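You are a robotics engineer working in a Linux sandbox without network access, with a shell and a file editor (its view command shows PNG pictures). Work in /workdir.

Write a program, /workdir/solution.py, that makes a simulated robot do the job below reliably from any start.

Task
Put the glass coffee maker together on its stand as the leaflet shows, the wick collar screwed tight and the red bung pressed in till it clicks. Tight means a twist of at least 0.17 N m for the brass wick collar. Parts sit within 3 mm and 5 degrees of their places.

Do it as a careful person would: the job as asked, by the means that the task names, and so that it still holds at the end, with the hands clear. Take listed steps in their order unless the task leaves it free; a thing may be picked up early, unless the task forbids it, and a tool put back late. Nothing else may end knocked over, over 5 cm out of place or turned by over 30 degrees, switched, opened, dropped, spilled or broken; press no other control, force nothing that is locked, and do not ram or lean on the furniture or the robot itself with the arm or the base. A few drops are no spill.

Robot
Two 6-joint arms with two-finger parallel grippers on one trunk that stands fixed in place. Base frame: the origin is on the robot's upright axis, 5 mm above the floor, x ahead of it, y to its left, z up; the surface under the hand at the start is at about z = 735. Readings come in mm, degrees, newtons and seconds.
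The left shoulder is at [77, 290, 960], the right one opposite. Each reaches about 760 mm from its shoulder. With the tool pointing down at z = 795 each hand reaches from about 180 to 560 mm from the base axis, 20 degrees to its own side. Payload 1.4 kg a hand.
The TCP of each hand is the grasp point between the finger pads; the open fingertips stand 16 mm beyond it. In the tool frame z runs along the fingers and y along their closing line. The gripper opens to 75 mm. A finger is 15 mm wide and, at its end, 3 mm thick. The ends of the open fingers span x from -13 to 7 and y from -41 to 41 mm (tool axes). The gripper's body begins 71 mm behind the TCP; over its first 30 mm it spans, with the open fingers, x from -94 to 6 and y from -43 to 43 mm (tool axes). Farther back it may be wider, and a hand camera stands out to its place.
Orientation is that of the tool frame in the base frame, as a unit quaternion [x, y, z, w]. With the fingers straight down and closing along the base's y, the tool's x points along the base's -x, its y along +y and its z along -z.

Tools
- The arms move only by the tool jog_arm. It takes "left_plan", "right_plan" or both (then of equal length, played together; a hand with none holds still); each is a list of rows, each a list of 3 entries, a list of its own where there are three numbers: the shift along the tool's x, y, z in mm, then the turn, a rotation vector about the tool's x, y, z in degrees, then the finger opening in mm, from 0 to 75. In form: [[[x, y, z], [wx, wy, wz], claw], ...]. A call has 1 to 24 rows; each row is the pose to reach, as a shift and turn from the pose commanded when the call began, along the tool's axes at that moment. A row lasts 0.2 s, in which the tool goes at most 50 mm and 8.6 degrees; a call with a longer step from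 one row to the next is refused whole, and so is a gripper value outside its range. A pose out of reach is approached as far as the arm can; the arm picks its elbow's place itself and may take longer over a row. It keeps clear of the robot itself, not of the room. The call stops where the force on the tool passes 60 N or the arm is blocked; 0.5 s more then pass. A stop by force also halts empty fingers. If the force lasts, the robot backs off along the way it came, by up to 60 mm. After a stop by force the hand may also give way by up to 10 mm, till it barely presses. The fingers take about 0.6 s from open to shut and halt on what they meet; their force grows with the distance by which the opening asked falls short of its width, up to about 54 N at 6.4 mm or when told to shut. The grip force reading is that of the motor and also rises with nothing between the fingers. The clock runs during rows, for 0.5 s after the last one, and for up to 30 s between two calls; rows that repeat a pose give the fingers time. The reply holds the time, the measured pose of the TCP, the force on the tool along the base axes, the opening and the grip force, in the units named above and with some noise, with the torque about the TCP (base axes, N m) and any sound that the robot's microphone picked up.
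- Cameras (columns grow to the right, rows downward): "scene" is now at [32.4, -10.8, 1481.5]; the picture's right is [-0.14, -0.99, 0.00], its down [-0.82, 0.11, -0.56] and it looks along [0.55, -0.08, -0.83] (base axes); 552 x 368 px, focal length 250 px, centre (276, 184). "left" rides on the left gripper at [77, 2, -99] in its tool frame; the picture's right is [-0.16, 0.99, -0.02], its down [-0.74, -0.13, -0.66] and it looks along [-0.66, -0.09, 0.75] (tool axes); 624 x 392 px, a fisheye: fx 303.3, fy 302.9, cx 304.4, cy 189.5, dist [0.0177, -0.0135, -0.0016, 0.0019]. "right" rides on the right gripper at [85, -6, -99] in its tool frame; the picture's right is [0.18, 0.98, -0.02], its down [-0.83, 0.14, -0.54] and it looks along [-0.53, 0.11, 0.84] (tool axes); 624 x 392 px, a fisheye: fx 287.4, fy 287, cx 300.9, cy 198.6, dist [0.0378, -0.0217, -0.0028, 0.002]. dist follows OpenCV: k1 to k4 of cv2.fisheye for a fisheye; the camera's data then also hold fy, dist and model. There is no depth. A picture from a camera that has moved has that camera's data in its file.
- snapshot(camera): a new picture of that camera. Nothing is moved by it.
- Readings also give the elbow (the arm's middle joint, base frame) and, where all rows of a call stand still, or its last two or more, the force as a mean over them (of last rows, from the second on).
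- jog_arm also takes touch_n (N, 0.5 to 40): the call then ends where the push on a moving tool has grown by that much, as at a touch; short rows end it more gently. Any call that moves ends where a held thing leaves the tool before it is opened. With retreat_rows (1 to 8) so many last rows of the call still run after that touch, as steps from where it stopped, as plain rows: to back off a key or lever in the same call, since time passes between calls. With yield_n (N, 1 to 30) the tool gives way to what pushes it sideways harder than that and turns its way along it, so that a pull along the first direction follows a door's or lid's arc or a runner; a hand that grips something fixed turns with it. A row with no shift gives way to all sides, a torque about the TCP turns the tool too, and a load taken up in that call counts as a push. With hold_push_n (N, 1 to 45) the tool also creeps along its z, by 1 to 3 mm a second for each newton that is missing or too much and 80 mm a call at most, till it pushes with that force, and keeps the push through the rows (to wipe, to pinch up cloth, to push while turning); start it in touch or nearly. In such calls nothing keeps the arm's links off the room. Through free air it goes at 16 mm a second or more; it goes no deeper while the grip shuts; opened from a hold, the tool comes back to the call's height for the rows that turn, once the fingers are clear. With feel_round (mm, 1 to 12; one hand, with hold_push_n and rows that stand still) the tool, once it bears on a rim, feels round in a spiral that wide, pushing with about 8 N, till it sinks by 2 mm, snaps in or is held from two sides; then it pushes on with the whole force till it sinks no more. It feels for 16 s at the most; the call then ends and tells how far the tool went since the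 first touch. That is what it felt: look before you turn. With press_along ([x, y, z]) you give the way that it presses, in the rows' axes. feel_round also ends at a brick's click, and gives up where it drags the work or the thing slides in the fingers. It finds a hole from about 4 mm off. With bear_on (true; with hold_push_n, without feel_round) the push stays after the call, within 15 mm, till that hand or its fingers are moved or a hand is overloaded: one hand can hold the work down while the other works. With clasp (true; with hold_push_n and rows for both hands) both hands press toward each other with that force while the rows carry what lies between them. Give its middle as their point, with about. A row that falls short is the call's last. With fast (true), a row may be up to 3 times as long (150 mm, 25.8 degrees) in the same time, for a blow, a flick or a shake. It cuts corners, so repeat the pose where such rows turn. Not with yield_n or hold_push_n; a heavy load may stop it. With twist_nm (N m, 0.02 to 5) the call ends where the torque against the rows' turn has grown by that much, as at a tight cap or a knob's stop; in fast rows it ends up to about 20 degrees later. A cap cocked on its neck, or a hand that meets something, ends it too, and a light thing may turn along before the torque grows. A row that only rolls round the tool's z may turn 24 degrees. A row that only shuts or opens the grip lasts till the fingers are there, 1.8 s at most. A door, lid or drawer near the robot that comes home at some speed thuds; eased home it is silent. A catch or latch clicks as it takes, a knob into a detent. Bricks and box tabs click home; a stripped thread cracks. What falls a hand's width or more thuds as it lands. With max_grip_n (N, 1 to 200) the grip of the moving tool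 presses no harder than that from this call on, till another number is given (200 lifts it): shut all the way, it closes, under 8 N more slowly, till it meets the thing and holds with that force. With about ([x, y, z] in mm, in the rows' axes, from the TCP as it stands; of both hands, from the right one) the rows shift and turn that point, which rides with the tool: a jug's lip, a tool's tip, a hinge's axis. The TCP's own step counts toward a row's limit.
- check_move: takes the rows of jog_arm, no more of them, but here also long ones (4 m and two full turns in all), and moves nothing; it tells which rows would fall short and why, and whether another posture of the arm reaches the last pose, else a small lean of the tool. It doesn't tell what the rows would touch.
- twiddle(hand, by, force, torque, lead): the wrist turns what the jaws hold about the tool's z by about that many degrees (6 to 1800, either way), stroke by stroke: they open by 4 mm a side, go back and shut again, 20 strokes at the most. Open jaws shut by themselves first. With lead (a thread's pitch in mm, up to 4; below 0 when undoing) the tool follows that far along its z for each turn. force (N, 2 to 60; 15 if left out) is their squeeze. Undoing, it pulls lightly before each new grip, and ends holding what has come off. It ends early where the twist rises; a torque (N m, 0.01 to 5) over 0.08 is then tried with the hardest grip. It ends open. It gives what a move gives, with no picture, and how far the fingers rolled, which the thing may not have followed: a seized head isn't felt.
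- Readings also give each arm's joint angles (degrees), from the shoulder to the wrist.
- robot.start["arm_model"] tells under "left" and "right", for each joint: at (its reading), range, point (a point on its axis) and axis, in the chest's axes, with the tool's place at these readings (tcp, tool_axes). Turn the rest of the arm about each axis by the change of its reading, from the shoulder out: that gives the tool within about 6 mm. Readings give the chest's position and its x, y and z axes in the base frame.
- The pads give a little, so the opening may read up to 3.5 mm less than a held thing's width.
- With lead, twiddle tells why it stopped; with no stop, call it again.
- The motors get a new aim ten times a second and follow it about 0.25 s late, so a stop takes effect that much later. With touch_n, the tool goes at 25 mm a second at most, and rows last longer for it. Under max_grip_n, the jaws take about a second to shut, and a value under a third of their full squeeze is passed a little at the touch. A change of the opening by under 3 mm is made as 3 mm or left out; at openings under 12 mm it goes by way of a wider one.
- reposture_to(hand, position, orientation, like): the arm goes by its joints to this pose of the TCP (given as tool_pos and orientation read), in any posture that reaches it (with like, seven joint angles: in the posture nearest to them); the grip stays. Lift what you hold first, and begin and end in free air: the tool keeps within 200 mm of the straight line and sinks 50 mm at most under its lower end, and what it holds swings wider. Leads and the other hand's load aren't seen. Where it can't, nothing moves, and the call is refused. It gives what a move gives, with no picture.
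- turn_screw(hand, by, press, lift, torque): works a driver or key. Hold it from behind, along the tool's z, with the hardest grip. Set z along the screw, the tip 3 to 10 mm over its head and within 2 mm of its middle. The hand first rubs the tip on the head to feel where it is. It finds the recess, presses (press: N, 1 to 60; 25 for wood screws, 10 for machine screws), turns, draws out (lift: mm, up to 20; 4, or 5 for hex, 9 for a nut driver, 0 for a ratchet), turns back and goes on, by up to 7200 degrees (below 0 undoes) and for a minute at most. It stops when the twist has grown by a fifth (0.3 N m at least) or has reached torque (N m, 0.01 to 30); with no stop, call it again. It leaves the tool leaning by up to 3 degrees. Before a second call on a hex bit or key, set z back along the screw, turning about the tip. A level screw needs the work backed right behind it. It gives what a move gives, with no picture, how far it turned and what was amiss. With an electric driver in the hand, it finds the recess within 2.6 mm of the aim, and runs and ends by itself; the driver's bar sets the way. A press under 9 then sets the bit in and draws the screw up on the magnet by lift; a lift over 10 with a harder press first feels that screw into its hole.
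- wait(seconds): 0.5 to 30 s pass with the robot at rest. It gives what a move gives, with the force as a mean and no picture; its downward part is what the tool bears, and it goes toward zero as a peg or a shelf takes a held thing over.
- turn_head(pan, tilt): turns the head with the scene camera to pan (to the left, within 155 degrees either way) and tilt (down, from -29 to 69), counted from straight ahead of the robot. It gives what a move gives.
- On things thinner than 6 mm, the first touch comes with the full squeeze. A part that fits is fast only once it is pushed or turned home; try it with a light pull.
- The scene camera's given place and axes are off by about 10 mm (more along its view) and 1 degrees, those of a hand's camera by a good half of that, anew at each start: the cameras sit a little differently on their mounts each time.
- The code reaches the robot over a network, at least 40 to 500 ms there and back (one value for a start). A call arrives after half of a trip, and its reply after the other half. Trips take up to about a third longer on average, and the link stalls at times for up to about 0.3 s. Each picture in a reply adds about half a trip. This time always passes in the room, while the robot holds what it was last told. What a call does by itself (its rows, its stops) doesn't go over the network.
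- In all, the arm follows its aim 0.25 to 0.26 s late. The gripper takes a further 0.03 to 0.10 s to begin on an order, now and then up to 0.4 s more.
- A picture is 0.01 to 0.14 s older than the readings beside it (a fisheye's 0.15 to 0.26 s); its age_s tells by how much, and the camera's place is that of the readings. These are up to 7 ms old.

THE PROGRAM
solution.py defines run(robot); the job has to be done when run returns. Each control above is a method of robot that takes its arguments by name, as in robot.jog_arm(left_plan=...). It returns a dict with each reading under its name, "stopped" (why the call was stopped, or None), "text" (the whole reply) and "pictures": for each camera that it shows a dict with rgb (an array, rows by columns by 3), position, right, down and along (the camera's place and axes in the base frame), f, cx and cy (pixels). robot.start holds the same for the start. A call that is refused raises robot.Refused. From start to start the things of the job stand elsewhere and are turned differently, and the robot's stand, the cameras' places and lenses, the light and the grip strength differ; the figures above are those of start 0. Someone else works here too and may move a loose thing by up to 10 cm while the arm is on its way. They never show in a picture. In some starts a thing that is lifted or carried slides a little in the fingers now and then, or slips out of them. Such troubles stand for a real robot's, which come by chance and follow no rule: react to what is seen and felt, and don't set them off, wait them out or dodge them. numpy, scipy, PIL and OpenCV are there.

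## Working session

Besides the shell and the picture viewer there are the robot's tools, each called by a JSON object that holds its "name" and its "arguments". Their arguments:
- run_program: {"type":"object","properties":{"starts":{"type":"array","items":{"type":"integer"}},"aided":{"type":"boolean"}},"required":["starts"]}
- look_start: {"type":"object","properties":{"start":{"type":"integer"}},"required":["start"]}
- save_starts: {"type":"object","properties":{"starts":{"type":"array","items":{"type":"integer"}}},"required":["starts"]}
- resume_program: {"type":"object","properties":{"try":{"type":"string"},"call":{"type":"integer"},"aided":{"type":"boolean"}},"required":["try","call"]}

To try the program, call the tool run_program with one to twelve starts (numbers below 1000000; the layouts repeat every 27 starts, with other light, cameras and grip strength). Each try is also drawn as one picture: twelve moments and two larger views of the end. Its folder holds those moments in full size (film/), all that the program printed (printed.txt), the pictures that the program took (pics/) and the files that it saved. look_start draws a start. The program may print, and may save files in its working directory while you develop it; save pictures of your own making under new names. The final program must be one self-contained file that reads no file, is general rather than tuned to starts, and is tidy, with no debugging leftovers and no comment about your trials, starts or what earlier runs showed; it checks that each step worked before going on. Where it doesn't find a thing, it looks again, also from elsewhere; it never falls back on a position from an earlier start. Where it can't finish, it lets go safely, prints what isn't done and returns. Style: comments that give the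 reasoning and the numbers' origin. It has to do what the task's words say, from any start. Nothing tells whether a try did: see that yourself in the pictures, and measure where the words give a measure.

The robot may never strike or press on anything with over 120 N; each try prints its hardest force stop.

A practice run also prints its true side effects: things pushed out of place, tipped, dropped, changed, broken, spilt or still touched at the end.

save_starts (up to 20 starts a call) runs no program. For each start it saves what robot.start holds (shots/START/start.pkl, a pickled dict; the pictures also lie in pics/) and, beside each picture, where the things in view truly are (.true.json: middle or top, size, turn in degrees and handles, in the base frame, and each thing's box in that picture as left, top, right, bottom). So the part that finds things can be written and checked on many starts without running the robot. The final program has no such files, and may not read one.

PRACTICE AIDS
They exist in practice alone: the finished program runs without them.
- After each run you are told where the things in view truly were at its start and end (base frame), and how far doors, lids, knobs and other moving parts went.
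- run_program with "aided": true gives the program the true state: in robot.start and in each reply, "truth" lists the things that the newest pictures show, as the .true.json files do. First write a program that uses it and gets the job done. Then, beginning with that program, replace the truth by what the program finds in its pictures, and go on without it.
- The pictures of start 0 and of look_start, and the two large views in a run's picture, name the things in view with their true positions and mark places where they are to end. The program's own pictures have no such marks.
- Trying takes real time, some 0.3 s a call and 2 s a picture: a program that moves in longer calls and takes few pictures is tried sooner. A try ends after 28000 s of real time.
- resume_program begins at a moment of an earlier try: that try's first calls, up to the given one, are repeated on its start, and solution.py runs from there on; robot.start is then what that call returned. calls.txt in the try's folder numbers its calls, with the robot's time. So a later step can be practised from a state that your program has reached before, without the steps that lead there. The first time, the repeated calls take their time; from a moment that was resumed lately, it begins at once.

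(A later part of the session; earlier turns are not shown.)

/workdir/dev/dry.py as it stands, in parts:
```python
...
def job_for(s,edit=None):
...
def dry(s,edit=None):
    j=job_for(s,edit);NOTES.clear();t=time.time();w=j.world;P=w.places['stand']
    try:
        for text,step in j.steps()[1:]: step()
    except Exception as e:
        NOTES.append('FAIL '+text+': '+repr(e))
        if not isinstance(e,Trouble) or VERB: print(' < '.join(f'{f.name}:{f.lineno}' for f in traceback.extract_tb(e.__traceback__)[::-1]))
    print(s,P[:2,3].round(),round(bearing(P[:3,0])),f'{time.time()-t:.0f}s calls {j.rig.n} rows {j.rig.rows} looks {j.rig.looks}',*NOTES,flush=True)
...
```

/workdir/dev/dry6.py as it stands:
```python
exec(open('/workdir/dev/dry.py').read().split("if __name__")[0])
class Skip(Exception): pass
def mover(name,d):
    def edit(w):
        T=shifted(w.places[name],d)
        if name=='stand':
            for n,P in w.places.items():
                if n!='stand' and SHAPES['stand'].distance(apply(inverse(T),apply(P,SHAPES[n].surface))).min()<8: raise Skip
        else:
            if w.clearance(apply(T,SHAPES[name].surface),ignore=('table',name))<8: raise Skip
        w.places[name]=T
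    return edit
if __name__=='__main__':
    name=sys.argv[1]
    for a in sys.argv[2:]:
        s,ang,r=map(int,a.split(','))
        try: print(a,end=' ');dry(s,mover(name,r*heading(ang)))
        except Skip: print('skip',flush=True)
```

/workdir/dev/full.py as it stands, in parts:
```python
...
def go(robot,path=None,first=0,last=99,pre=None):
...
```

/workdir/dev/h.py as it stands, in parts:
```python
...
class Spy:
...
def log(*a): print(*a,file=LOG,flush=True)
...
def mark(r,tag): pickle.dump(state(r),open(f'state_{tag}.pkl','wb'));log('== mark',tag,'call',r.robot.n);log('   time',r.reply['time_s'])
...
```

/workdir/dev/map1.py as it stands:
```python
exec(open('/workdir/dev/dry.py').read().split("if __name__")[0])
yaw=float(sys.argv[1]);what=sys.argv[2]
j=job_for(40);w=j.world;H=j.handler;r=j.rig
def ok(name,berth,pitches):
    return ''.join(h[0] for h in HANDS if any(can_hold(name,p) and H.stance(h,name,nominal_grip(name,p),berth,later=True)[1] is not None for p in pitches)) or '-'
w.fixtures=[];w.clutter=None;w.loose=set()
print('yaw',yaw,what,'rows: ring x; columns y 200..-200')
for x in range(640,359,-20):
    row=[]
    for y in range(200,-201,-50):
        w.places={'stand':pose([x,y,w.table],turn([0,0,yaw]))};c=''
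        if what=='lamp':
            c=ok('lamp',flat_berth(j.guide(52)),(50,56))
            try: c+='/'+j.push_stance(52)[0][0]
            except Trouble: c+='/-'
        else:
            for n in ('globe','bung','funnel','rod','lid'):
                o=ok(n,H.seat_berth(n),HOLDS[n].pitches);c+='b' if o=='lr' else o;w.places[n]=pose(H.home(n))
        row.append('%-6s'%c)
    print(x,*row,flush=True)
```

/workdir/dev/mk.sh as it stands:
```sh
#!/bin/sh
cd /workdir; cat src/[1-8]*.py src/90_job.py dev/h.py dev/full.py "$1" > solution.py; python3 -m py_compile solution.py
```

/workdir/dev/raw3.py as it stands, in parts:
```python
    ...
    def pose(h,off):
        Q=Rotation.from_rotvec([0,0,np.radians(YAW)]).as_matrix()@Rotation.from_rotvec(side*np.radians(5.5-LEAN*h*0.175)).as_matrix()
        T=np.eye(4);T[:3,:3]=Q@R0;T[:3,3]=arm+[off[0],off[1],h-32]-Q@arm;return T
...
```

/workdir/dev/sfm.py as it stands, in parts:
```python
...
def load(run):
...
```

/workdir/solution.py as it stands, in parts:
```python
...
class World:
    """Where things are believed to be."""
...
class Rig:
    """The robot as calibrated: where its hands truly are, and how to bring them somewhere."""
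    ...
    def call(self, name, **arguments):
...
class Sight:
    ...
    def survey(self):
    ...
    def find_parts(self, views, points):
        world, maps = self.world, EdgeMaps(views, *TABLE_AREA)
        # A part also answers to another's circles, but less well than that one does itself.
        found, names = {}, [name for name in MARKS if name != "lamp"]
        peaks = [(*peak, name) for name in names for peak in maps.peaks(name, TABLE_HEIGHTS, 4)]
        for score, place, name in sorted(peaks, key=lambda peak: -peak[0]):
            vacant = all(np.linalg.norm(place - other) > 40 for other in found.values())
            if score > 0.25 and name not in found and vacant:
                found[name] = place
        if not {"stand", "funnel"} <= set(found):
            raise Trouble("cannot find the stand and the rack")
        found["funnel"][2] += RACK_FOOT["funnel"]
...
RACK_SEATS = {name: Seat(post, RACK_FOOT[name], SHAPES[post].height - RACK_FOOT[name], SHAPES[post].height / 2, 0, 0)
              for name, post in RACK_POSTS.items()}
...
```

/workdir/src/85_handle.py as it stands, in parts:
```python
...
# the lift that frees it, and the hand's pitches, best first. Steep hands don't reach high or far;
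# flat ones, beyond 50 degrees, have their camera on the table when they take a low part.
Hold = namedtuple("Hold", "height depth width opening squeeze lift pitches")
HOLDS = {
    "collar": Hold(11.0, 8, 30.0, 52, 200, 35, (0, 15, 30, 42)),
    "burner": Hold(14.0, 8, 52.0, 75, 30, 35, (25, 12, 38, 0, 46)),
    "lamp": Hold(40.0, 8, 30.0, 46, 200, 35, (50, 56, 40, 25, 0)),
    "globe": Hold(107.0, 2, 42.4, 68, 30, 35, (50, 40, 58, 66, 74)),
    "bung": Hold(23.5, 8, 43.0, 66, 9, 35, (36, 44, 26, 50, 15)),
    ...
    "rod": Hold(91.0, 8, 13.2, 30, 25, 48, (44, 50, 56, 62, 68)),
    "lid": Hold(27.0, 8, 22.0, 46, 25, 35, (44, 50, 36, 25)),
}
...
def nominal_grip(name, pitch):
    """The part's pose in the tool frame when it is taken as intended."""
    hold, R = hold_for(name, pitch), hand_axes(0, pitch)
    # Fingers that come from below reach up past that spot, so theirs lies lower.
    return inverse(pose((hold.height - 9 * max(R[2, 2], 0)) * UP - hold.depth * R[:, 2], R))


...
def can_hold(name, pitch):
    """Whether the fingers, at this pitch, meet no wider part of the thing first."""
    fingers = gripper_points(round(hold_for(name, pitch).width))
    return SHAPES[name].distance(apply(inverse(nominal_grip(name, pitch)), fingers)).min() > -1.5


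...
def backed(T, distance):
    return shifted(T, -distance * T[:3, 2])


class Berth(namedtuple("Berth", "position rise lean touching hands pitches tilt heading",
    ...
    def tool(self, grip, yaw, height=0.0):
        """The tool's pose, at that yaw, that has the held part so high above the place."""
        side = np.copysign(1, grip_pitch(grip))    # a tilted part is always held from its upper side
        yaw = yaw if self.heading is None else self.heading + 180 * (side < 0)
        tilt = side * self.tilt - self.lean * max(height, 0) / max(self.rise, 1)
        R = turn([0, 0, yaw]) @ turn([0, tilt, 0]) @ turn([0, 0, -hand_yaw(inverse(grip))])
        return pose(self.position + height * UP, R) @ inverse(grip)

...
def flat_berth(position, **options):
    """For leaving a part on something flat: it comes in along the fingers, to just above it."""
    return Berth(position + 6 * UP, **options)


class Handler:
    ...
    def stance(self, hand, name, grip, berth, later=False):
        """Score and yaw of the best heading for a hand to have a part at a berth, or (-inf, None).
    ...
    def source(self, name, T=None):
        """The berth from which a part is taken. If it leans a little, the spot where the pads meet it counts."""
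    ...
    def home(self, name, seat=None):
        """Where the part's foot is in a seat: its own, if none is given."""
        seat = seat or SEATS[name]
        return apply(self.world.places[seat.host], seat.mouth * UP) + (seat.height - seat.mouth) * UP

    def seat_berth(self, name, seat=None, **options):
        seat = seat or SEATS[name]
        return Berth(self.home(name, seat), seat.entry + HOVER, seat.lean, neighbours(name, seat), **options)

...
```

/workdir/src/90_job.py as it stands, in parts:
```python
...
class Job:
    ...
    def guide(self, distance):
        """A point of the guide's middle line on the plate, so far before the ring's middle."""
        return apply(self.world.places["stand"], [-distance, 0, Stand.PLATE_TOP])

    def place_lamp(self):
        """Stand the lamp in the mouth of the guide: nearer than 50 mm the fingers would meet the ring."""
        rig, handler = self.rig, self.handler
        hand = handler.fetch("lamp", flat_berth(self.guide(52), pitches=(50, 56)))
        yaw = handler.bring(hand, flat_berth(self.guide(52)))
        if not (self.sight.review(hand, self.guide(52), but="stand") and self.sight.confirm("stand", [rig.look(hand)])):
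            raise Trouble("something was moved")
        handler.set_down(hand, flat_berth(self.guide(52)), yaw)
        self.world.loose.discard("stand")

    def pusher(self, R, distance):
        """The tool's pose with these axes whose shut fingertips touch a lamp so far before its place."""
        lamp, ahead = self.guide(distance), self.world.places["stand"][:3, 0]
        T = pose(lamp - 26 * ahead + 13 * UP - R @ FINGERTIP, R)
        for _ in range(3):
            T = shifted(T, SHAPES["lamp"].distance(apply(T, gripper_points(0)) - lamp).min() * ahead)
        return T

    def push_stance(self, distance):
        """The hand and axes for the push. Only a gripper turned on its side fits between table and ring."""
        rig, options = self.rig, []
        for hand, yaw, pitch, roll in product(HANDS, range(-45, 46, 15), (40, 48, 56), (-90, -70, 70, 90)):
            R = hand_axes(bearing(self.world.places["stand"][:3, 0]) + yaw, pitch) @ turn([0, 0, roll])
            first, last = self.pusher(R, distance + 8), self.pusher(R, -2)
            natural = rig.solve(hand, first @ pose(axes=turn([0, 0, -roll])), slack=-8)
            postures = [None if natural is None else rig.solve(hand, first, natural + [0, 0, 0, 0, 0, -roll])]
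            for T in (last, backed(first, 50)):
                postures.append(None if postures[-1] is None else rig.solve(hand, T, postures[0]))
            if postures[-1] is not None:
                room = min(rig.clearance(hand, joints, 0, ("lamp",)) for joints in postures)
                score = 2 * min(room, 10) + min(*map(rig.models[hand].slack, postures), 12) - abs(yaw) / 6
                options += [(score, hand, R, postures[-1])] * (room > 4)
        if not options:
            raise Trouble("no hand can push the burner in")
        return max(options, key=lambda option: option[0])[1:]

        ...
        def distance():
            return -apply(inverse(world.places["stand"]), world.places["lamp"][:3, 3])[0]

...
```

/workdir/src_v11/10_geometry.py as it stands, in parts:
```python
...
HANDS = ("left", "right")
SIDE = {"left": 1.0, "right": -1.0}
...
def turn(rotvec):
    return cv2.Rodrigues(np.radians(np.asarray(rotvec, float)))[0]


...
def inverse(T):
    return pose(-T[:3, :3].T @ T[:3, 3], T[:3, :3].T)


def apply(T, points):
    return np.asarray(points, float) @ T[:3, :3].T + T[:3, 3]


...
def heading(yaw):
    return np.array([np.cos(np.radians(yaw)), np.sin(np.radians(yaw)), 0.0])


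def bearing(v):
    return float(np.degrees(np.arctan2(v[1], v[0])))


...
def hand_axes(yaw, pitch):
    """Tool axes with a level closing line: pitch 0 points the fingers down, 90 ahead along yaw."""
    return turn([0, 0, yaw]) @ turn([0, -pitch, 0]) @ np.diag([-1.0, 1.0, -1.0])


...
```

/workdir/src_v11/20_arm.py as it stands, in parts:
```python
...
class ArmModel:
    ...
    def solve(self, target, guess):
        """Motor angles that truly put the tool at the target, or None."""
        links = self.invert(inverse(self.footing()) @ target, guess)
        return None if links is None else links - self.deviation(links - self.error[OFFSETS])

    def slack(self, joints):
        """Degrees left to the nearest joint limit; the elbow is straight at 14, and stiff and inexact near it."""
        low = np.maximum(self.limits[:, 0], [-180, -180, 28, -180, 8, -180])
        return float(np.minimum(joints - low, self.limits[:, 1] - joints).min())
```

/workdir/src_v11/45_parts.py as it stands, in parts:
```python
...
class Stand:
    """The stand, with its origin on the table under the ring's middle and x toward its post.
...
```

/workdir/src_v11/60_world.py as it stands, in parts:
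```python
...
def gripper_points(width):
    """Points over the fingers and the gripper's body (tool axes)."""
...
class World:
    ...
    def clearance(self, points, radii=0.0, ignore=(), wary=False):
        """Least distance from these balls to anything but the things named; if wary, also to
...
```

```bash
cd /workdir && cat > dev/map2.py <<'EOF'
exec(open('/workdir/dev/dry.py').read().split("if __name__")[0])
yaw0=float(sys.argv[1])
j=job_for(40);w=j.world;H=j.handler;r=rig=j.rig
w.fixtures=[];w.clutter=None;w.loose=set()
def pushes(distance,back):
    out=[]
    for hand, yaw, pitch, roll in product(HANDS, range(-60, 61, 15), (28,34,40, 48, 56), (-90, -70,-50,50, 70, 90)):
        R = hand_axes(bearing(w.places["stand"][:3, 0]) + yaw, pitch) @ turn([0, 0, roll])
        first, last = j.pusher(R, distance + 8), j.pusher(R, -2)
        natural = rig.solve(hand, first @ pose(axes=turn([0, 0, -roll])), slack=-8)
        postures = [None if natural is None else rig.solve(hand, first, natural + [0, 0, 0, 0, 0, -roll])]
        for T in (last, backed(first, back)):
            postures.append(None if postures[-1] is None else rig.solve(hand, T, postures[0]))
        if postures[-1] is not None:
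            room = [round(rig.clearance(hand, joints, 0, ("lamp",))) for joints in postures]
            if min(room)>4: out.append((min(room),hand[0],yaw,pitch,roll,room,round(min(map(rig.models[hand].slack, postures)))))
    return sorted(out,key=lambda o:(-min(o[0],8),abs(o[2])))[:3]
for x in (420,400,380):
    for y in (150,50,-50,-150):
        w.places={'stand':pose([x,y,w.table],turn([0,0,yaw0]))}
        print(x,y)
        for d in (52,58,64,70):
            o=[]
            for p in (0,12,25,33,40,45,50):
                for h in HANDS:
                    s,yw=H.stance(h,'lamp',nominal_grip('lamp',p),flat_berth(j.guide(d)),later=True)
                    if yw is not None:
                        T=flat_berth(j.guide(d)).tool(nominal_grip('lamp',p),yw,-6)
                        g=Stand.ring.distance(apply(inverse(w.places['stand'])@T,gripper_points(46))).min()
                        o.append(f'{h[0]}{p}y{yw:.0f}:{s:.0f}/{g:.0f}')
            print('   put',d,*o)
        print('   push52',pushes(52,25),flush=True)
EOF
(OMP_NUM_THREADS=1 python3 dev/map2.py -7 > v/m1.txt & OMP_NUM_THREADS=1 python3 dev/map2.py 25 > v/m2.txt; wait); cat v/m1.txt; grep -v 'put 58\|put 64\|put 70' v/m2.txt
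```

```text
420 150
   put 52 l25y-10:18/4 l33y-10:22/8 r33y-4:19/8 l40y-10:20/11 r40y-4:16/11
   put 58 l12y-10:17/2 l25y-10:24/8 r25y11:14/2 l33y-10:27/13 r33y-4:24/13 l40y-25:24/10 r40y11:17/10 l45y-40:18/5 r45y26:16/5 l50y-40:18/7
   put 64 l12y-11:21/7 l25y-11:28/13 r25y12:20/6 l33y-11:32/18 r33y-3:29/18 l40y-26:23/15 r40y27:20/8 l45y-41:23/10 r45y42:16/4 l50y-41:22/12 r50y42:18/5
   put 70 l0y-11:18/2 l12y-11:26/10 l25y-11:33/19 r25y-2:26/18 l33y-26:32/17 r33y-2:30/23 l40y-41:27/14 r40y28:21/13 l45y-41:28/16 r45y43:22/9 l50y-56:23/11 r50y43:23/11
   push52 [(8, 'l', 0, 40, 90, [12, 8, 20], 18), (11, 'l', 0, 48, 70, [11, 11, 12], 13), (8, 'l', 15, 40, 90, [12, 8, 29], 28)]
420 50
   put 52 l25y-8:18/4 r25y-11:15/3 l33y-8:21/9 r33y-11:18/8 l40y-8:19/12 r40y4:18/8 r45y-26:14/6
   put 58 r0y140:14/6 l12y-9:16/3 r12y-10:14/2 l25y-9:23/9 r25y-10:20/8 l33y-9:26/14 r33y-10:24/13 l40y-24:23/10 r40y-25:19/10 l45y-39:20/6 l50y-39:21/7
   put 64 l0y-9:16/-1 r0y140:19/11 l12y-9:21/7 r12y-10:18/7 l25y-9:28/14 r25y-10:26/14 l33y-9:31/19 r33y-10:29/18 l40y-39:23/9 r40y20:19/11 l45y-39:25/11 r45y35:19/6 l50y-39:26/13 r50y35:21/8
   put 70 l0y-10:18/3 r0y141:25/17 l12y-10:25/10 r12y-9:24/11 l25y-10:32/19 r25y-9:30/20 l33y-25:31/17 r33y6:31/19 l40y-40:28/14 r40y36:23/10 l45y-40:27/16 r45y36:22/12 l50y-55:24/11 r50y51:22/8
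   push52 [(8, 'l', 0, 40, 90, [12, 8, 20], 40), (11, 'l', 0, 48, 70, [11, 11, 12], 36), (8, 'r', 0, 40, -90, [12, 8, 29], 51)]
420 -50
   put 52 l25y-3:16/3 r25y-5:17/4 l33y-3:19/8 r33y-5:20/9 l40y-18:20/8 r40y-5:17/12 l50y-33:17/5 r50y-35:13/4
   put 58 l12y-4:15/2 r12y-5:15/3 l25y-4:22/8 r25y-5:22/9 l33y-4:25/13 r33y-5:25/13 l40y-34:20/6 r40y-20:18/12 l45y-34:21/9 r45y-35:17/8 l50y-34:19/10 r50y-35:18/9
   put 64 l0y-139:12/3 r0y131:14/6 l12y-4:19/7 r12y-4:19/7 l25y-4:27/14 r25y-4:27/14 l33y-4:27/18 r33y-4:30/18 l40y-34:25/12 r40y26:22/8 l45y-49:20/6 r45y41:18/4 l50y-49:22/8 r50y41:19/6
   put 70 l0y-140:18/8 r0y132:20/12 l12y-5:24/11 r12y-3:24/10 l25y-5:31/19 r25y-3:31/19 l33y-20:32/19 r33y-3:31/23 l40y-35:28/16 r40y42:22/7 l45y-50:26/12 r45y42:24/9 l50y-50:27/13 r50y42:25/11
   push52 [(8, 'l', 0, 40, 90, [12, 8, 20], 51), (11, 'l', 0, 48, 70, [11, 11, 12], 44), (8, 'r', 0, 40, -90, [12, 8, 29], 53)]
420 -150
   put 52 l25y-10:16/4 r25y-3:17/3 l33y-10:19/8 r33y-3:20/8 l40y-10:18/11 r40y-18:19/8 r50y-33:14/5
   put 58 r12y-3:16/2 l25y-11:21/8 r25y-3:22/8 l33y-11:24/13 r33y-3:25/12 l40y-26:22/10 r40y12:19/9 l45y-41:18/5 r45y-33:19/9 l50y-41:19/6 r50y-33:15/10
   put 64 r12y-2:19/6 l25y-11:26/13 r25y-2:27/13 l33y-11:30/18 r33y-2:30/17 l40y-26:21/15 r40y-32:23/12 l45y-41:23/10 r45y43:16/3 l50y-41:24/12 r50y43:18/5
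   put 70 r0y-1:17/1 r12y-1:24/9 l25y-12:31/18 r25y-1:31/18 l33y-27:29/16 r33y-1:32/22 l40y-42:26/13 r40y29:24/13 l45y-42:28/15 r45y-46:22/13 l50y-42:26/17 r50y44:22/10
   push52 [(8, 'l', 0, 40, 90, [12, 8, 20], 32), (11, 'l', 0, 48, 70, [11, 11, 12], 39), (8, 'r', 0, 40, -90, [12, 8, 29], 33)]
400 150
   put 52 l25y-11:18/3 r25y-2:13/3 l33y-11:21/8 r33y-2:18/8 l40y-11:19/10 r40y13:15/4
   put 58 l12y-12:16/1 l25y-12:23/8 r25y-2:20/7 l33y-27:20/6 r33y-2:22/12 l40y-27:20/9 r40y13:15/9 l45y-42:17/4 l50y-42:14/6
   put 64 l12y-12:20/6 l25y-12:27/13 r25y-1:24/12 l33y-27:26/11 r33y14:22/11 l40y-42:21/8 r40y29:16/7 l45y-42:18/10 l50y-57:16/5 r50y44:17/5
   put 70 l0y-13:18/1 l12y-13:25/9 l25y-28:27/11 r25y14:24/11 l33y-28:25/16 r33y29:22/9 l40y-43:26/13 r40y44:20/6 l45y-58:21/8 r45y44:21/8 l50y-58:22/10 r50y59:20/6
   push52 [(8, 'l', 15, 40, 90, [12, 8, 13], 27), (7, 'l', 30, 40, 90, [12, 7, 19], 38), (7, 'r', 30, 40, -70, [11, 7, 11], 50)]
400 50
   put 52 l25y-10:18/4 r25y-9:16/4 l33y-10:20/8 r33y-9:19/9 l40y-10:18/11 r40y6:15/7
   put 58 r0y142:15/7 l12y-11:16/2 r12y-8:15/3 l25y-11:22/8 r25y-8:22/9 l33y-26:20/7 r33y-8:23/14 l40y-26:19/10 r40y22:16/6 l45y-41:19/5
   put 64 r0y142:20/12 l12y-11:19/6 r12y-8:19/8 l25y-11:25/13 r25y-8:26/15 l33y-26:25/11 r33y-23:23/13 l40y-41:22/8 r40y37:17/4 l45y-56:16/4 l50y-56:18/5
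   put 70 l0y-12:17/1 r0y143:26/18 l12y-12:24/9 r12y-7:25/12 l25y-27:27/11 r25y-22:24/13 l33y-42:24/10 r33y23:25/12 l40y-42:27/13 r40y38:21/9 l45y-57:22/9 r45y53:20/6 l50y-57:23/11 r50y53:21/7
   push52 [(8, 'r', 0, 40, -90, [12, 8, 13], 51), (8, 'l', 15, 40, 90, [12, 8, 13], 48), (8, 'r', -15, 40, -90, [12, 8, 15], 30)]
400 -50
   put 52 l25y-5:17/4 r25y-3:16/4 l33y-5:19/9 r33y-3:19/8 l40y-20:18/7 r40y12:16/4
   put 58 l12y-6:16/3 r12y-3:15/2 l25y-6:22/9 r25y-3:21/8 l33y-21:21/9 r33y-3:23/12 l40y-36:19/6 r40y12:16/10
   put 64 l0y-6:15/-1 r0y133:16/7 l12y-6:20/8 r12y-2:18/6 l25y-21:23/8 r25y-2:26/13 l33y-21:21/13 r33y13:23/11 l40y-36:22/10 r40y28:17/8 l45y-51:20/6 r45y43:17/3 l50y-51:21/7 r50y43:19/5
   put 70 l0y-142:18/9 r0y134:21/12 l12y-7:26/12 r12y-1:23/9 l25y-22:28/14 r25y14:25/11 l33y-37:26/12 r33y-31:24/14 l40y-52:23/9 r40y44:21/7 l45y-52:25/11 r45y44:20/8 l50y-52:26/13 r50y59:19/6
   push52 [(8, 'r', 0, 40, -90, [12, 8, 13], 52), (8, 'l', 15, 40, 90, [12, 8, 13], 47), (8, 'r', -15, 40, -90, [12, 8, 15], 50)]
400 -150
   put 52 l25y-12:16/3 r25y-2:16/3 l33y-12:19/8 r33y-2:19/7 l40y-12:17/10 r40y13:17/4
   put 58 r12y-1:15/0 l25y-12:20/7 r25y-1:21/7 l33y-27:18/6 r33y-1:24/12 l40y-27:18/9 r40y14:17/9 l45y-42:17/4 l50y-42:18/6 r50y-46:9/4
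   put 64 l12y-28:7/-2 r12y-0:18/5 l25y-13:25/12 r25y-0:26/12 l33y-28:23/11 r33y15:24/10 l40y-43:20/7 r40y30:18/7 l45y-43:20/9 r45y-45:17/8 l50y-58:18/5 r50y45:14/4
   put 70 r0y0:17/-1 l12y-13:14/9 r12y0:23/8 l25y-28:25/11 r25y15:26/10 l33y-28:25/16 r33y-30:26/15 l40y-43:25/12 r40y-45:21/12 l45y-58:22/8 r45y45:21/8 l50y-58:24/10 r50y60:18/5
   push52 [(8, 'r', 0, 40, -90, [12, 8, 13], 31), (8, 'r', -15, 40, -90, [12, 8, 15], 43), (8, 'l', -60, 56, 50, [9, 9, 8], 44)]
380 150
   put 52 l25y-13:17/2 r25y-0:14/2 l40y-28:18/3
   put 58 l12y-14:16/0 l25y-14:17/7 r25y0:13/7 l33y-29:19/6
   put 64 l12y-14:19/5 l25y-29:22/5 r25y16:14/5 l33y-44:17/4 r33y31:15/3 l40y-44:20/6 r40y31:16/6 l50y-59:16/4
   put 70 l0y-14:18/-1 l12y-14:24/8 l25y-29:22/10 r25y31:18/3 l33y-44:22/8 r33y46:17/4 l40y-44:20/12 r40y46:19/6 l45y-59:20/8 r45y61:19/4 l50y-59:20/10 r50y61:20/5
   push52 []
380 50
   put 52 l25y-12:16/3 r25y-7:17/5 r33y-22:12/3 l40y-27:17/4
   put 58 r0y144:16/8 l12y-13:15/1 r12y-6:15/4 l25y-13:16/7 r25y9:16/3 l33y-28:16/6 r40y-36:7/5
   put 64 r0y144:22/14 l12y-13:18/6 r12y-6:19/7 l25y-28:21/5 r25y-21:13/8 l33y-43:18/4 r33y-36:16/7 l40y-43:21/7 r40y-36:7/11 l50y-58:17/4
   put 70 l0y-14:17/-0 r0y145:27/19 l12y-14:23/8 r12y-5:24/11 l25y-29:20/10 r25y-35:18/8 l33y-44:23/8 r33y40:18/5 l40y-44:21/12 r40y55:18/4 l45y-59:21/8 r45y55:20/5 l50y-59:23/10 r50y55:21/6
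   push52 []
380 -50
   put 52 l25y-7:16/5 r25y-1:15/3
   put 58 l12y-8:16/4 r12y-1:14/0 l25y-23:17/3 r25y-16:16/6 r33y-31:14/4 l40y-38:18/4 r40y-31:13/8
   put 64 l0y-8:15/-1 r0y135:16/8 l12y-8:20/8 r12y0:17/5 l25y-23:18/8 r25y-30:16/5 l33y-38:20/6 r33y30:17/4 l40y-38:19/10 r40y-45:6/6 l45y-53:19/5 l50y-53:20/6
   put 70 l0y-144:20/10 r0y136:22/14 l12y-9:25/11 r12y1:22/8 l25y-39:21/6 r25y31:19/3 l33y-39:22/11 r33y46:18/4 l40y-54:22/8 r40y46:20/6 l45y-54:24/10 r45y61:18/4 l50y-54:21/12 r50y61:18/5
   push52 []
380 -150
   put 52 l25y-14:15/2 r25y0:16/2 l40y-29:15/3
   put 58 l12y-14:10/-0 r12y1:15/-1 l25y-14:15/6 r25y-14:17/7 l33y-29:17/5 r33y-29:15/5
   put 64 l12y-15:16/5 r12y-13:17/6 l25y-30:19/5 r25y-28:18/5 l33y-45:16/3 r33y32:17/3 l40y-45:19/6 r40y32:18/6 l50y-60:18/4
   put 70 r0y2:16/-1 l12y-15:21/8 r12y-13:23/9 l25y-30:21/10 r25y32:19/3 l33y-45:22/8 r33y-43:19/9 l40y-45:20/12 r40y47:19/6 l45y-60:22/8 r45y62:16/4 l50y-60:23/9 r50y62:17/5
   push52 []
420 150
   put 52 l25y31:14/2 r25y24:18/5 l33y31:17/7 r33y24:21/9 l40y31:20/10 r40y24:24/12 l45y31:15/11 r45y24:23/13 l50y46:14/7 r50y39:22/10
   push52 [(8, 'l', 0, 40, 90, [12, 8, 33], 46), (12, 'l', 0, 48, 90, [12, 12, 17], 38), (11, 'r', 0, 48, -70, [11, 11, 16], 58)]
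420 50
   put 52 l0y-131:13/5 l25y19:14/3 r25y31:17/2 l33y19:17/7 r33y31:20/7 l40y19:19/10 r40y31:23/10 l45y34:19/10 r45y31:24/11 l50y34:14/12 r50y31:25/13
   push52 [(8, 'l', 0, 40, 90, [12, 8, 33], 44), (12, 'l', 0, 48, 90, [12, 12, 17], 38), (8, 'r', 0, 40, 90, [12, 8, 26], 8)]
420 -50
   put 52 l0y-140:13/9 l12y-140:9/3 l25y25:16/5 r25y21:18/3 l33y25:19/10 r33y21:21/8 l40y25:21/12 r40y21:24/11 r45y36:23/10 r50y36:24/11
   push52 [(8, 'l', 0, 40, 90, [12, 8, 33], 11), (12, 'l', 0, 48, 90, [12, 12, 17], 4), (8, 'r', 0, 40, 90, [12, 8, 26], 16)]
420 -150
   put 52 r25y22:20/4 r33y22:23/8 l40y4:13/3 r40y22:25/11 r45y22:23/13 r50y37:23/10
   push52 [(8, 'r', 0, 40, 90, [12, 8, 10], 9), (10, 'r', -15, 48, -70, [11, 10, 10], 8), (8, 'r', 15, 40, 90, [12, 8, 20], 16)]
400 150
   put 52 l25y30:15/3 r25y26:19/5 l33y30:18/8 r33y26:22/9 l40y15:17/8 r40y26:21/12 l45y45:15/6 r45y41:20/8 l50y45:13/7 r50y41:21/9
   push52 [(8, 'l', 0, 40, 90, [12, 8, 26], 46), (8, 'l', -15, 40, 90, [12, 8, 21], 40), (8, 'l', 15, 40, 90, [12, 8, 22], 45)]
400 50
   put 52 l0y-133:14/6 l25y17:13/2 r25y18:16/2 l33y17:16/6 r33y33:19/6 l40y32:17/9 r40y33:22/9 r45y33:19/11 r50y48:19/6
   push52 [(8, 'l', 0, 40, 90, [12, 8, 26], 43), (8, 'r', 0, 40, 90, [12, 8, 10], 5), (8, 'l', -15, 40, 90, [12, 8, 21], 47)]
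400 -50
   put 52 l0y-142:17/10 l12y-142:13/4 l25y23:15/4 r25y23:19/4 l33y23:18/9 r33y23:22/9 l40y23:15/12 r40y38:21/7 r45y38:22/9 r50y38:23/10
   push52 [(8, 'l', 0, 40, 90, [12, 8, 26], 15), (8, 'r', 0, 40, 90, [12, 8, 10], 12), (8, 'l', -15, 40, 90, [12, 8, 21], 41)]
400 -150
   put 52 r25y24:20/4 r33y24:23/9 r40y24:21/12 r45y39:21/9 r50y39:19/10
   push52 [(8, 'l', -30, 40, 90, [12, 8, 10], 12), (12, 'r', 60, 56, 90, [12, 12, 25], 24), (7, 'l', -30, 40, 70, [11, 7, 20], 11)]
380 150
   put 52 l25y28:16/4 r25y27:18/4 l33y28:14/8 r33y27:21/8 l40y43:14/5 r40y42:18/5 r45y42:19/7
   push52 [(9, 'r', 60, 48, -70, [11, 9, 9], 26), (8, 'r', 60, 56, -70, [10, 10, 8], 28), (9, 'r', 60, 56, -50, [9, 9, 15], 39)]
380 50
   put 52 l0y-135:14/6 l25y30:14/3 r25y20:16/3 l33y30:15/8 r33y20:20/8 l40y45:4/4 r40y35:20/8 r45y50:17/4 r50y50:19/5
   push52 [(9, 'r', 60, 48, -70, [11, 9, 9], 17), (8, 'r', 60, 56, -70, [10, 10, 8], 19), (9, 'r', 60, 56, -50, [9, 9, 15], 22)]
380 -50
   put 52 l0y-144:18/10 l12y-144:14/5 l25y21:14/3 r25y25:20/5 l33y36:8/4 r33y25:23/10 l40y36:5/8 r40y40:20/6
   push52 [(9, 'r', 60, 56, -50, [9, 9, 15], 15), (7, 'r', 45, 48, -50, [8, 7, 8], 10), (7, 'r', 60, 48, -50, [10, 7, 17], 17)]
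380 -150
   put 52 r25y25:21/5 r33y25:24/10 r40y40:19/6
   push52 [(7, 'r', 45, 48, -50, [8, 7, 8], 7), (5, 'r', 60, 48, 90, [7, 6, 5], 32), (5, 'r', 60, 56, 90, [7, 12, 5], 24)]
```

```bash
cd /workdir && cat > dev/map3.py <<'EOF'
exec(open('/workdir/dev/dry.py').read().split("if __name__")[0])
j=job_for(40);w=j.world;H=j.handler;r=rig=j.rig
w.fixtures=[];w.clutter=None;w.loose=set();print(w.table,rig.models['left'].limits.T)
for x in (560,580,600,620,640):
    w.places={'stand':pose([x,0,w.table])}
    for n in ('globe','bung','funnel','rod'): w.places[n]=pose(H.home(n))
    b=H.seat_berth('lid');rad=bearing(b.position-rig.models['left'].base)
    for p in (50,53,56,62,70):
        g=nominal_grip('lid',p);o=[]
        for bb,h in ((b,0),(b,11.6),(b,b.rise),(b._replace(lean=16),11.6),(b._replace(lean=16),b.rise)):
            q=rig.solve('left',bb.tool(g,rad,h),slack=-14);o.append('-' if q is None else '%.0f/%.0f'%(q[2],rig.models['left'].slack(q)))
        print(x,p,can_hold('lid',p),*o)
w.places={'lid':pose([420,200,w.table])}
for h in HANDS:
  w.places={'lid':pose([440,200*SIDE[h],w.table])}
  for p in (44,50,52,54,56,58):
    g=nominal_grip('lid',p);s=H.source('lid');T=s.tool(g,bearing(s.position-rig.models[h].base));print(h,p,rig.clearance(h,rig.solve(h,T),46,('table','lid')))
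EOF
OMP_NUM_THREADS=1 python3 dev/map3.py; grep -l ">search stand" runs/*/dbg.txt
```

```text
731.2010715301022 [[-148.  -88.    2.  -88.    2. -118.]
 [ 173.  118.  175.   88.  178.  118.]]
560 50 True 42/14 49/21 57/29 60/32 76/48
560 53 True 52/24 58/30 65/37 67/39 81/53
560 56 True 60/32 65/37 71/43 73/45 86/58
560 62 True 73/45 77/49 81/53 83/55 94/66
560 70 True 86/58 89/61 93/65 94/66 103/65
580 50 True 22/-6 38/10 48/20 51/23 70/42
580 53 True 41/13 49/21 57/29 59/31 75/47
580 56 True 51/23 57/29 64/36 66/38 80/52
580 62 True 66/38 71/43 76/48 77/49 89/61
580 70 True 81/53 84/56 88/60 89/61 98/66
600 50 True - - 36/8 40/12 63/35
600 53 True 16/-12 36/8 48/20 50/22 69/41
600 56 True 40/12 48/20 56/28 59/31 74/46
600 62 True 58/30 63/35 69/41 71/43 84/56
600 70 True 74/46 78/50 82/54 84/56 93/65
620 50 True - - - - 55/27
620 53 True - - 34/6 38/10 62/34
620 56 True - 34/6 46/18 49/21 68/40
620 62 True 49/21 55/27 62/34 64/36 78/50
620 70 True 67/39 71/43 76/48 78/50 88/60
640 50 True - - - - 44/16
640 53 True - - - - 53/25
640 56 True - - 31/3 36/8 60/32
640 62 True 35/7 44/16 53/25 55/27 71/43
640 70 True 59/31 64/36 69/41 71/43 82/54
left 44 35.272989464949205
left 50 18.621082656210092
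left 52 13.038053118559901
left 54 7.463497359216149
left 56 1.8871354653308572
left 58 -3.67822263740743
right 44 33.48318806642931
right 50 18.0468982468866
right 52 12.874154859708938
right 54 7.692894172939646
right 56 2.5331728492313914
right 58 -2.6259793818744583
runs/051_start91/dbg.txt
```

```bash
cd /workdir && cat > dev/map4.py <<'EOF'
exec(open('/workdir/dev/dry.py').read().split("if __name__")[0])
j=job_for(40);w=j.world;H=j.handler;r=rig=j.rig
w.fixtures=[];w.clutter=None;w.loose=set()
def ok(name,berth,pitches):
    return ''.join(h[0] for h in HANDS if any(can_hold(name,p) and H.stance(h,name,nominal_grip(name,p),berth,later=True)[1] is not None for p in pitches)) or '-'
for n in sys.argv[1:]:
    print(n,'columns y 0,100..500')
    for x in (740,700,660,620,300,270):
        row=[]
        for y in range(0,501,100):
            w.places={n:pose([x,y,w.table])};row.append('%-3s'%ok(n,H.source(n),HOLDS[n].pitches))
        print(x,*row,flush=True)
EOF
(OMP_NUM_THREADS=1 python3 dev/map4.py globe bung lid > v/m1.txt & OMP_NUM_THREADS=1 python3 dev/map4.py collar burner > v/m2.txt; wait); cat v/m1.txt v/m2.txt
python3 - <<'EOF'
import pickle,glob,numpy as np
P={}
for f in glob.glob('/workdir/runs/*/state_step0.pkl'):
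    s=int(f.split('start')[1].split('/')[0])%27
    P[s]=pickle.load(open(f,'rb'))['places']
for n in ('stand','globe','bung','lid','collar','burner'):
    a=np.array([p[n][:2,3] for p in P.values()]);print(n,len(a),np.sort(a[:,0]).round()[[0,1,2,-3,-2,-1]],np.sort(a[:,1]).round()[[0,1,-2,-1]])
print(sorted((round(p['stand'][0,3]),round(p['stand'][1,3]),round(np.degrees(np.arctan2(p['stand'][1,0],p['stand'][0,0])))) for p in P.values()))
EOF
```

```text
globe columns y 0,100..500
740 lr  l   l   l   l   l  
700 lr  l   l   l   l   l  
660 lr  lr  l   l   l   l  
620 lr  lr  l   l   l   l  
300 lr  lr  lr  lr  lr  l  
270 lr  lr  lr  lr  lr  l  
bung columns y 0,100..500
740 -   -   l   l   l   -  
700 -   l   l   l   l   l  
660 lr  l   l   l   l   l  
620 lr  l   l   l   l   l  
300 lr  lr  lr  lr  l   l  
270 lr  lr  lr  lr  l   l  
lid columns y 0,100..500
740 -   -   l   l   l   -  
700 -   l   l   l   l   l  
660 lr  l   l   l   l   l  
620 lr  l   l   l   l   l  
300 lr  lr  lr  lr  l   l  
270 lr  lr  lr  lr  l   l  
collar columns y 0,100..500
740 -   -   -   -   -   -  
700 -   -   l   l   l   -  
660 -   l   l   l   l   l  
620 lr  l   l   l   l   l  
300 lr  lr  lr  lr  l   l  
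270 lr  lr  lr  lr  l   l  
burner columns y 0,100..500
740 -   -   -   -   -   -  
700 -   l   l   l   l   l  
660 l   l   l   l   l   l  
620 lr  l   l   l   l   l  
300 lr  lr  lr  lr  l   l  
270 lr  lr  lr  lr  l   l  
stand 24 [471. 473. 479. 536. 541. 556.] [-150. -137.   96.  166.]
globe 24 [359. 442. 451. 571. 599. 614.] [127. 175. 340. 366.]
bung 24 [241. 265. 273. 549. 573. 601.] [-238.  -60.  290.  296.]
lid 24 [285. 305. 312. 448. 452. 581.] [-334. -325.  114.  182.]
collar 24 [301. 337. 357. 541. 563. 577.] [-18.  31. 231. 309.]
burner 24 [301. 317. 327. 441. 454. 480.] [-329.   -0.  190.  301.]
[(471, -97, 34), (473, -68, 24), (479, 96, -7), (482, -60, -3), (484, -18, -19), (488, -69, 6), (491, 0, 33), (491, 60, 10), (492, 15, -15), (497, -75, -10), (498, -100, -10), (499, -108, 36), (499, 28, 33), (507, 10, -18), (508, -33, -18), (511, -150, -25), (512, -71, 31), (516, 3, -4), (519, -33, -16), (523, -68, 23), (534, -97, 33), (536, -137, 22), (541, -112, 1), (556, 166, 16)]
```

```bash
cd /workdir && cp -r src src_v12 && python3 - <<'EOF'
exec(open('dev/ed.py').read())
edit('src/90_job.py','flat_berth(self.guide(52), pitches=(50, 56))','flat_berth(self.guide(52), pitches=(50, 56, 40, 33))',
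'''        for hand, yaw, pitch, roll in product(HANDS, range(-45, 46, 15), (40, 48, 56), (-90, -70, 70, 90)):
''','''        axes = product(range(-45, 46, 15), (40, 48, 56), (-90, -70, 70, 90))
        for hand, (yaw, pitch, roll), back in product(HANDS, axes, (50, 25)):    # 25 if the trunk is in the way
''','''backed(first, 50)):''','''backed(first, back)):''',
'''12) - abs(yaw) / 6
''','''12) - abs(yaw) / 6 + back / 5
''')
edit('src/85_handle.py','(44, 50, 36, 25)),','(44, 50, 36, 25, 53)),','beyond 50 degrees, have','beyond 53 degrees, have')
EOF
sed -i 's/(50,56))$/(50,56,40,33))/; s/range(640,359,-20)/(640,600,590,580,440,420,410,400,390,380)/' dev/map1.py
(OMP_NUM_THREADS=1 python3 dev/map1.py -7 lamp > v/m1.txt & OMP_NUM_THREADS=1 python3 dev/map1.py -7 rest > v/m2.txt; wait); cat v/m1.txt v/m2.txt
(OMP_NUM_THREADS=1 python3 dev/dry6.py stand 40,200,78 42,180,85 43,180,75 37,180,90 33,0,60 29,0,0 > v/m1.txt & OMP_NUM_THREADS=1 python3 dev/dry6.py stand 30,0,0 31,0,0 32,0,0 34,0,0 35,0,0 36,0,0 > v/m2.txt; wait); cat v/m1.txt v/m2.txt | grep -v "^The bung"
```

```text
yaw -7.0 lamp rows: ring x; columns y 200..-200
640 l/l    l/l    lr/l   lr/l   lr/l   lr/l   lr/l   lr/l   r/r   
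600 l/l    lr/l   lr/l   lr/l   lr/l   lr/l   lr/l   lr/l   lr/r  
590 l/l    lr/l   lr/l   lr/l   lr/l   lr/l   lr/l   lr/l   lr/r  
580 l/l    lr/l   lr/l   lr/l   lr/l   lr/l   lr/l   lr/l   lr/r  
440 lr/l   lr/l   lr/l   lr/l   lr/l   lr/l   lr/l   lr/l   lr/r  
420 lr/l   lr/l   lr/r   lr/r   lr/r   lr/r   lr/r   lr/r   lr/r  
410 lr/l   lr/l   lr/r   lr/r   lr/r   lr/r   lr/r   lr/r   lr/r  
400 l/l    lr/l   lr/r   lr/r   lr/r   lr/r   lr/r   lr/r   lr/r  
390 l/l    lr/l   lr/l   lr/r   lr/r   lr/r   lr/r   lr/r   lr/r  
380 -/-    l/-    r/-    lr/-   r/-    -/-    -/-    l/-    -/-   
yaw -7.0 rest rows: ring x; columns y 200..-200
640 lllll  bllll  blbl-  blbb-  b-bb-  brbb-  brbr-  brrrr  rrrrr 
600 bllll  blbll  blbbl  blbbl  bbbb-  brbbr  brbbr  brbrr  brrrr 
590 bllll  blbbl  blbbl  bbbbl  bbbbl  bbbbr  brbbr  brbbr  brrrr 
580 bllll  blbbl  blbbl  bbbbl  bbbbb  bbbbr  brbbr  brbbr  brrrr 
440 bbbbl  bbbbb  bbbbb  bbbbb  bbbbb  bbbbb  bbbbb  bbbbb  bbbbr 
420 bbbbl  bbbbb  bbbbb  bbbbb  bbbbb  bbbbb  bbbbb  bbbbb  bbbbr 
410 bbbbl  bbbbb  bbbbb  bbbbb  bbbbb  bbbbb  bbbbb  bbbbb  bbbbr 
400 bbbbb  bbbbb  bbbbb  bbbbb  bbbbb  bbbbb  bbbbb  bbbbb  bbbbb 
390 bbbbb  bbbbb  bbbbb  bbbbb  bbbbb  bbbbb  bbbbb  bbbbb  bbbbb 
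380 bbbbb  bbbbb  bbbbb  bbbbb  bbbbb  bbbbb  bbbbb  bbbbb  bbbbb 
40,200,78 skip
42,180,85 The wick collar holds a twist of 1.00 N m.
42 [410. -72.] 5 36s calls 236 rows 1988 looks 104 collar:l0(29) put380,60 lamp:l40(18) push:l globe:l50(34) RRT6/2.7s bung:l36(34) funnel:r70(34) rod:r44(34) drop15 lid:r44(32)
43,180,75 The wick collar holds a twist of 1.00 N m.
43 [398. -70.] 24 40s calls 253 rows 2117 looks 113 burner:l25(34) put340,120 collar:l0(22) put340,60 lamp:r40(20) push:l globe:l50(34) bung:l36(34) funnel:r70(34) rod:r44(34) drop15 lid:l44(34)
37,180,90 The wick collar holds a twist of 1.00 N m.
37 [394. -17.] -19 45s calls 252 rows 2130 looks 113 burner:l25(33) put440,140 collar:l0(25) put440,100 lamp:l50(18) push:r globe:l50(34) bung:r36(34) RRT8/2.3s funnel:r70(34) rod:r44(34) drop15 lid:r44(34)
33,0,60 The wick collar holds a twist of 1.00 N m.
33 [576.   4.] -4 39s calls 237 rows 1928 looks 104 collar:l0(34) put400,20 lamp:r50(24) push:l globe:l50(34) bung:l44(32) funnel:r70(34) rod:r50(32) drop15 lid:r53(18)
29,0,0 The wick collar holds a twist of 1.00 N m.
29 [535. -97.] 33 37s calls 237 rows 1964 looks 104 collar:l0(19) put360,-60 lamp:r50(26) push:r globe:l50(34) bung:r36(34) funnel:r70(34) rod:r44(34) drop15 lid:r44(33)
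30,0,0 The wick collar holds a twist of 1.00 N m.
30 [508.  11.] -18 35s calls 237 rows 1979 looks 104 collar:l0(22) put360,-80 lamp:l50(27) push:l globe:l50(34) bung:l36(34) funnel:r70(34) rod:r44(34) drop15 lid:l44(34)
31,0,0 The wick collar holds a twist of 1.00 N m.
31 [491.  -1.] 33 37s calls 252 rows 2030 looks 113 burner:l25(33) put380,220 collar:l0(34) put360,80 lamp:r50(28) push:r globe:l50(34) bung:l36(34) funnel:r70(34) rod:r44(34) drop15 lid:r44(34)
32,0,0 The wick collar holds a twist of 1.00 N m.
32 [498. -99.] -10 37s calls 251 rows 2023 looks 113 burner:l25(34) put360,240 collar:l0(32) put360,20 lamp:l50(24) push:l globe:l50(34) bung:r36(34) funnel:r70(34) rod:r44(34) drop15 lid:r44(32)
34,0,0 The wick collar holds a twist of 1.00 N m.
34 [512. -71.] 31 35s calls 237 rows 1936 looks 104 collar:l0(27) put360,0 lamp:r50(27) push:r globe:l50(34) bung:r36(34) funnel:r70(34) rod:r44(34) drop15 lid:r44(34)
35,0,0 The wick collar holds a twist of 1.00 N m.
35 [ 499. -106.] 37 41s calls 252 rows 2074 looks 111 burner:l25(34) put420,280 collar:l0(28) put360,-40 lamp:r50(27) push:r globe:l50(34) bung:r36(34) funnel:r70(34) rod:r44(34) drop15 lid:r44(31)
36,0,0 The wick collar holds a twist of 1.00 N m.
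36 [492.  15.] -15 39s calls 238 rows 2007 looks 104 collar:l0(31) put360,140 lamp:l50(25) push:l globe:l50(34) bung:r36(33) funnel:r70(34) rod:r44(34) drop15 lid:l44(34)
```

```bash
cd /workdir && cat > dev/dry7.py <<'EOF'
exec(open('/workdir/dev/dry6.py').read().split("\nif __name__")[0])
import builtins
_p=builtins.print
def print(*a,**k):
    if not str(a[0]).startswith('The '): _p(*a,**k)
for seed in range(int(sys.argv[2]),int(sys.argv[3])):
    g=np.random.default_rng(seed);s=27+seed%24;name=g.choice(sys.argv[1].split(','))
    for _ in range(30):
        ang,r=int(g.uniform(0,360)),int(g.uniform(60,100))
        try:
            w=job_for(s,mover(name,r*heading(ang))).world
            if w.places[name][0,3]<(370 if name=='stand' else 280): continue
            print(name,f'{s},{ang},{r}',end=' ');dry(s,mover(name,r*heading(ang)));break
        except Skip: pass
EOF
(OMP_NUM_THREADS=1 python3 dev/dry7.py stand 0 48 > v/m1.txt 2>&1 & OMP_NUM_THREADS=1 python3 dev/dry7.py globe,globe,lid,bung,collar,burner 100 148 > v/m2.txt 2>&1; wait); grep -c . v/m1.txt v/m2.txt; grep FAIL v/m1.txt v/m2.txt
```

```text
Still running in the background as job /tmp/bash_jobs.1000/6b285ea8bdde (pid 15671).
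```

```bash
cd /workdir && cat /tmp/bash_jobs.1000/6b285ea8bdde/stdout; grep -o " w[01] " v/m1.txt v/m2.txt | sort | uniq -c
```

```text
v/m1.txt:48
v/m2.txt:48
v/m1.txt:stand 46,7,93 46 [ 634. -100.] 1 121s calls 120 rows 1065 looks 52 burner:l25(34) put440,140 collar:l0(34) put460,-20 lamp:r50(25) push:l FAIL Making way for the glassware: Trouble('no hand can bring the lid to its place')
v/m2.txt:collar 37,28,72 37 [484. -17.] -19 40s calls 15 rows 101 looks 9 burner:l25(33) put440,140 FAIL Screwing the wick collar tight: Trouble('no hand can bring the collar to its place')
```

```bash
cd /workdir && cat src/*.py > solution.py && cp solution.py dev/final_070.py && python3 dev/lint.py; awk 'length>120' solution.py | wc -l; python3 -c "import solution"; sed -n '/def push_stance/,/return max/p' solution.py
```

```text
0
    def push_stance(self, distance):
        """The hand and axes for the push. Only a gripper turned on its side fits between table and ring."""
        rig, options = self.rig, []
        axes = product(range(-45, 46, 15), (40, 48, 56), (-90, -70, 70, 90))
        for hand, (yaw, pitch, roll), back in product(HANDS, axes, (50, 25)):    # 25 if the trunk is in the way
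            R = hand_axes(bearing(self.world.places["stand"][:3, 0]) + yaw, pitch) @ turn([0, 0, roll])
            first, last = self.pusher(R, distance + 8), self.pusher(R, -2)
            natural = rig.solve(hand, first @ pose(axes=turn([0, 0, -roll])), slack=-8)
            postures = [None if natural is None else rig.solve(hand, first, natural + [0, 0, 0, 0, 0, -roll])]
            for T in (last, backed(first, back)):
                postures.append(None if postures[-1] is None else rig.solve(hand, T, postures[0]))
            if postures[-1] is not None:
                room = min(rig.clearance(hand, joints, 0, ("lamp",)) for joints in postures)
                score = 2 * min(room, 10) + min(*map(rig.models[hand].slack, postures), 12) - abs(yaw) / 6 + back / 5
                options += [(score, hand, R, postures[-1])] * (room > 4)
        if not options:
            raise Trouble("no hand can push the burner in")
        return max(options, key=lambda option: option[0])[1:]Traceback (most recent call last):
  File "/workdir/dev/lint.py", line 2, in <module>
    src=open(sys.argv[1]).read();t=ast.parse(src)
             ~~~~~~~~^^^
IndexError: list index out of range
```

{"name": "run_program", "arguments": {"starts": [67]}}

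```text
start 67: the program ran to its end; ended at 1053 s after 607 calls; force stops 0; side effects: none; picture: runs/070_start67/film.png
truly, at the start (base frame, mm): coffee maker stand middle [466.0, 102.0, 783.0], turned -97.0 degrees; copper spirit burner middle [316.0, 161.0, 757.0], turned -72.0 degrees; glass globe middle [488.0, 371.0, 800.0], turned -108.0 degrees; glass funnel middle [558.0, -239.0, 849.0], turned -83.0 degrees; blue filter rod middle [547.0, -150.0, 804.0], turned -83.0 degrees; black funnel lid middle [449.0, -227.0, 755.0], turned -101.0 degrees; brass wick collar middle [359.0, 314.0, 749.0], turned -41.0 degrees; red rubber bung middle [501.0, 243.0, 751.0], turned -55.0 degrees
truly, at the end (base frame, mm): coffee maker stand middle [466.0, 102.0, 783.0], turned -97.0 degrees; copper spirit burner middle [478.0, 99.0, 771.0], turned -156.0 degrees; glass globe middle [479.0, 100.0, 876.0], turned -142.0 degrees; glass funnel middle [479.0, 100.0, 947.0], turned -49.0 degrees; blue filter rod middle [479.0, 100.0, 987.0], turned -50.0 degrees; black funnel lid middle [480.0, 100.0, 1054.0], turned -74.0 degrees; brass wick collar middle [478.0, 99.0, 793.0], turned -125.0 degrees; red rubber bung middle [479.0, 100.0, 938.0], turned -72.0 degrees
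The wick collar holds a twist of 0.35 N m.
The bung has clicked.
The coffee maker is put together.
```

{"name": "save_starts", "arguments": {"starts": [67]}}

```text
shots/67: start.pkl, pics/000_scene.true.json, pics/000_right.true.json, pics/000_left.true.json
```

```bash
cd /workdir && python3 dev/lint.py solution.py; tail -4 runs/069_start67/calls.txt | cut -c1-200; cat > dev/x24.py <<'EOF'
def begin(robot,path=None):
    spy=Spy(robot);st=pickle.load(open('/workdir/shots/67/start.pkl','rb'))
    r=Rig(type('R0',(),dict(start=st)),World());r.robot=spy;r.first=st;r.call('wait',seconds=0.5);r.aim=dict(r.motors);return r
def run(robot):
    def pre(j):
        j.returnable=set(RACK_SEATS);QUIET[0]=True;j.sight.survey();mark(j.rig,'step1');log({n:T[:3,3].round(1).tolist() for n,T in j.world.places.items()})
    go(robot,None,2,99,pre)
EOF
sh dev/mk.sh dev/x24.py && sed -i 's/for name in MARKS if name != "lamp"\]/for name in MARKS if name not in ("burner","collar")]/' solution.py && grep -c '"burner","collar")\]' solution.py
```

```text
unused run
unused global run
unused attrs set()
345 692.3 s wait
346 692.4 s snapshot
347 693.6 s wait
348 693.6 s snapshot
1
```

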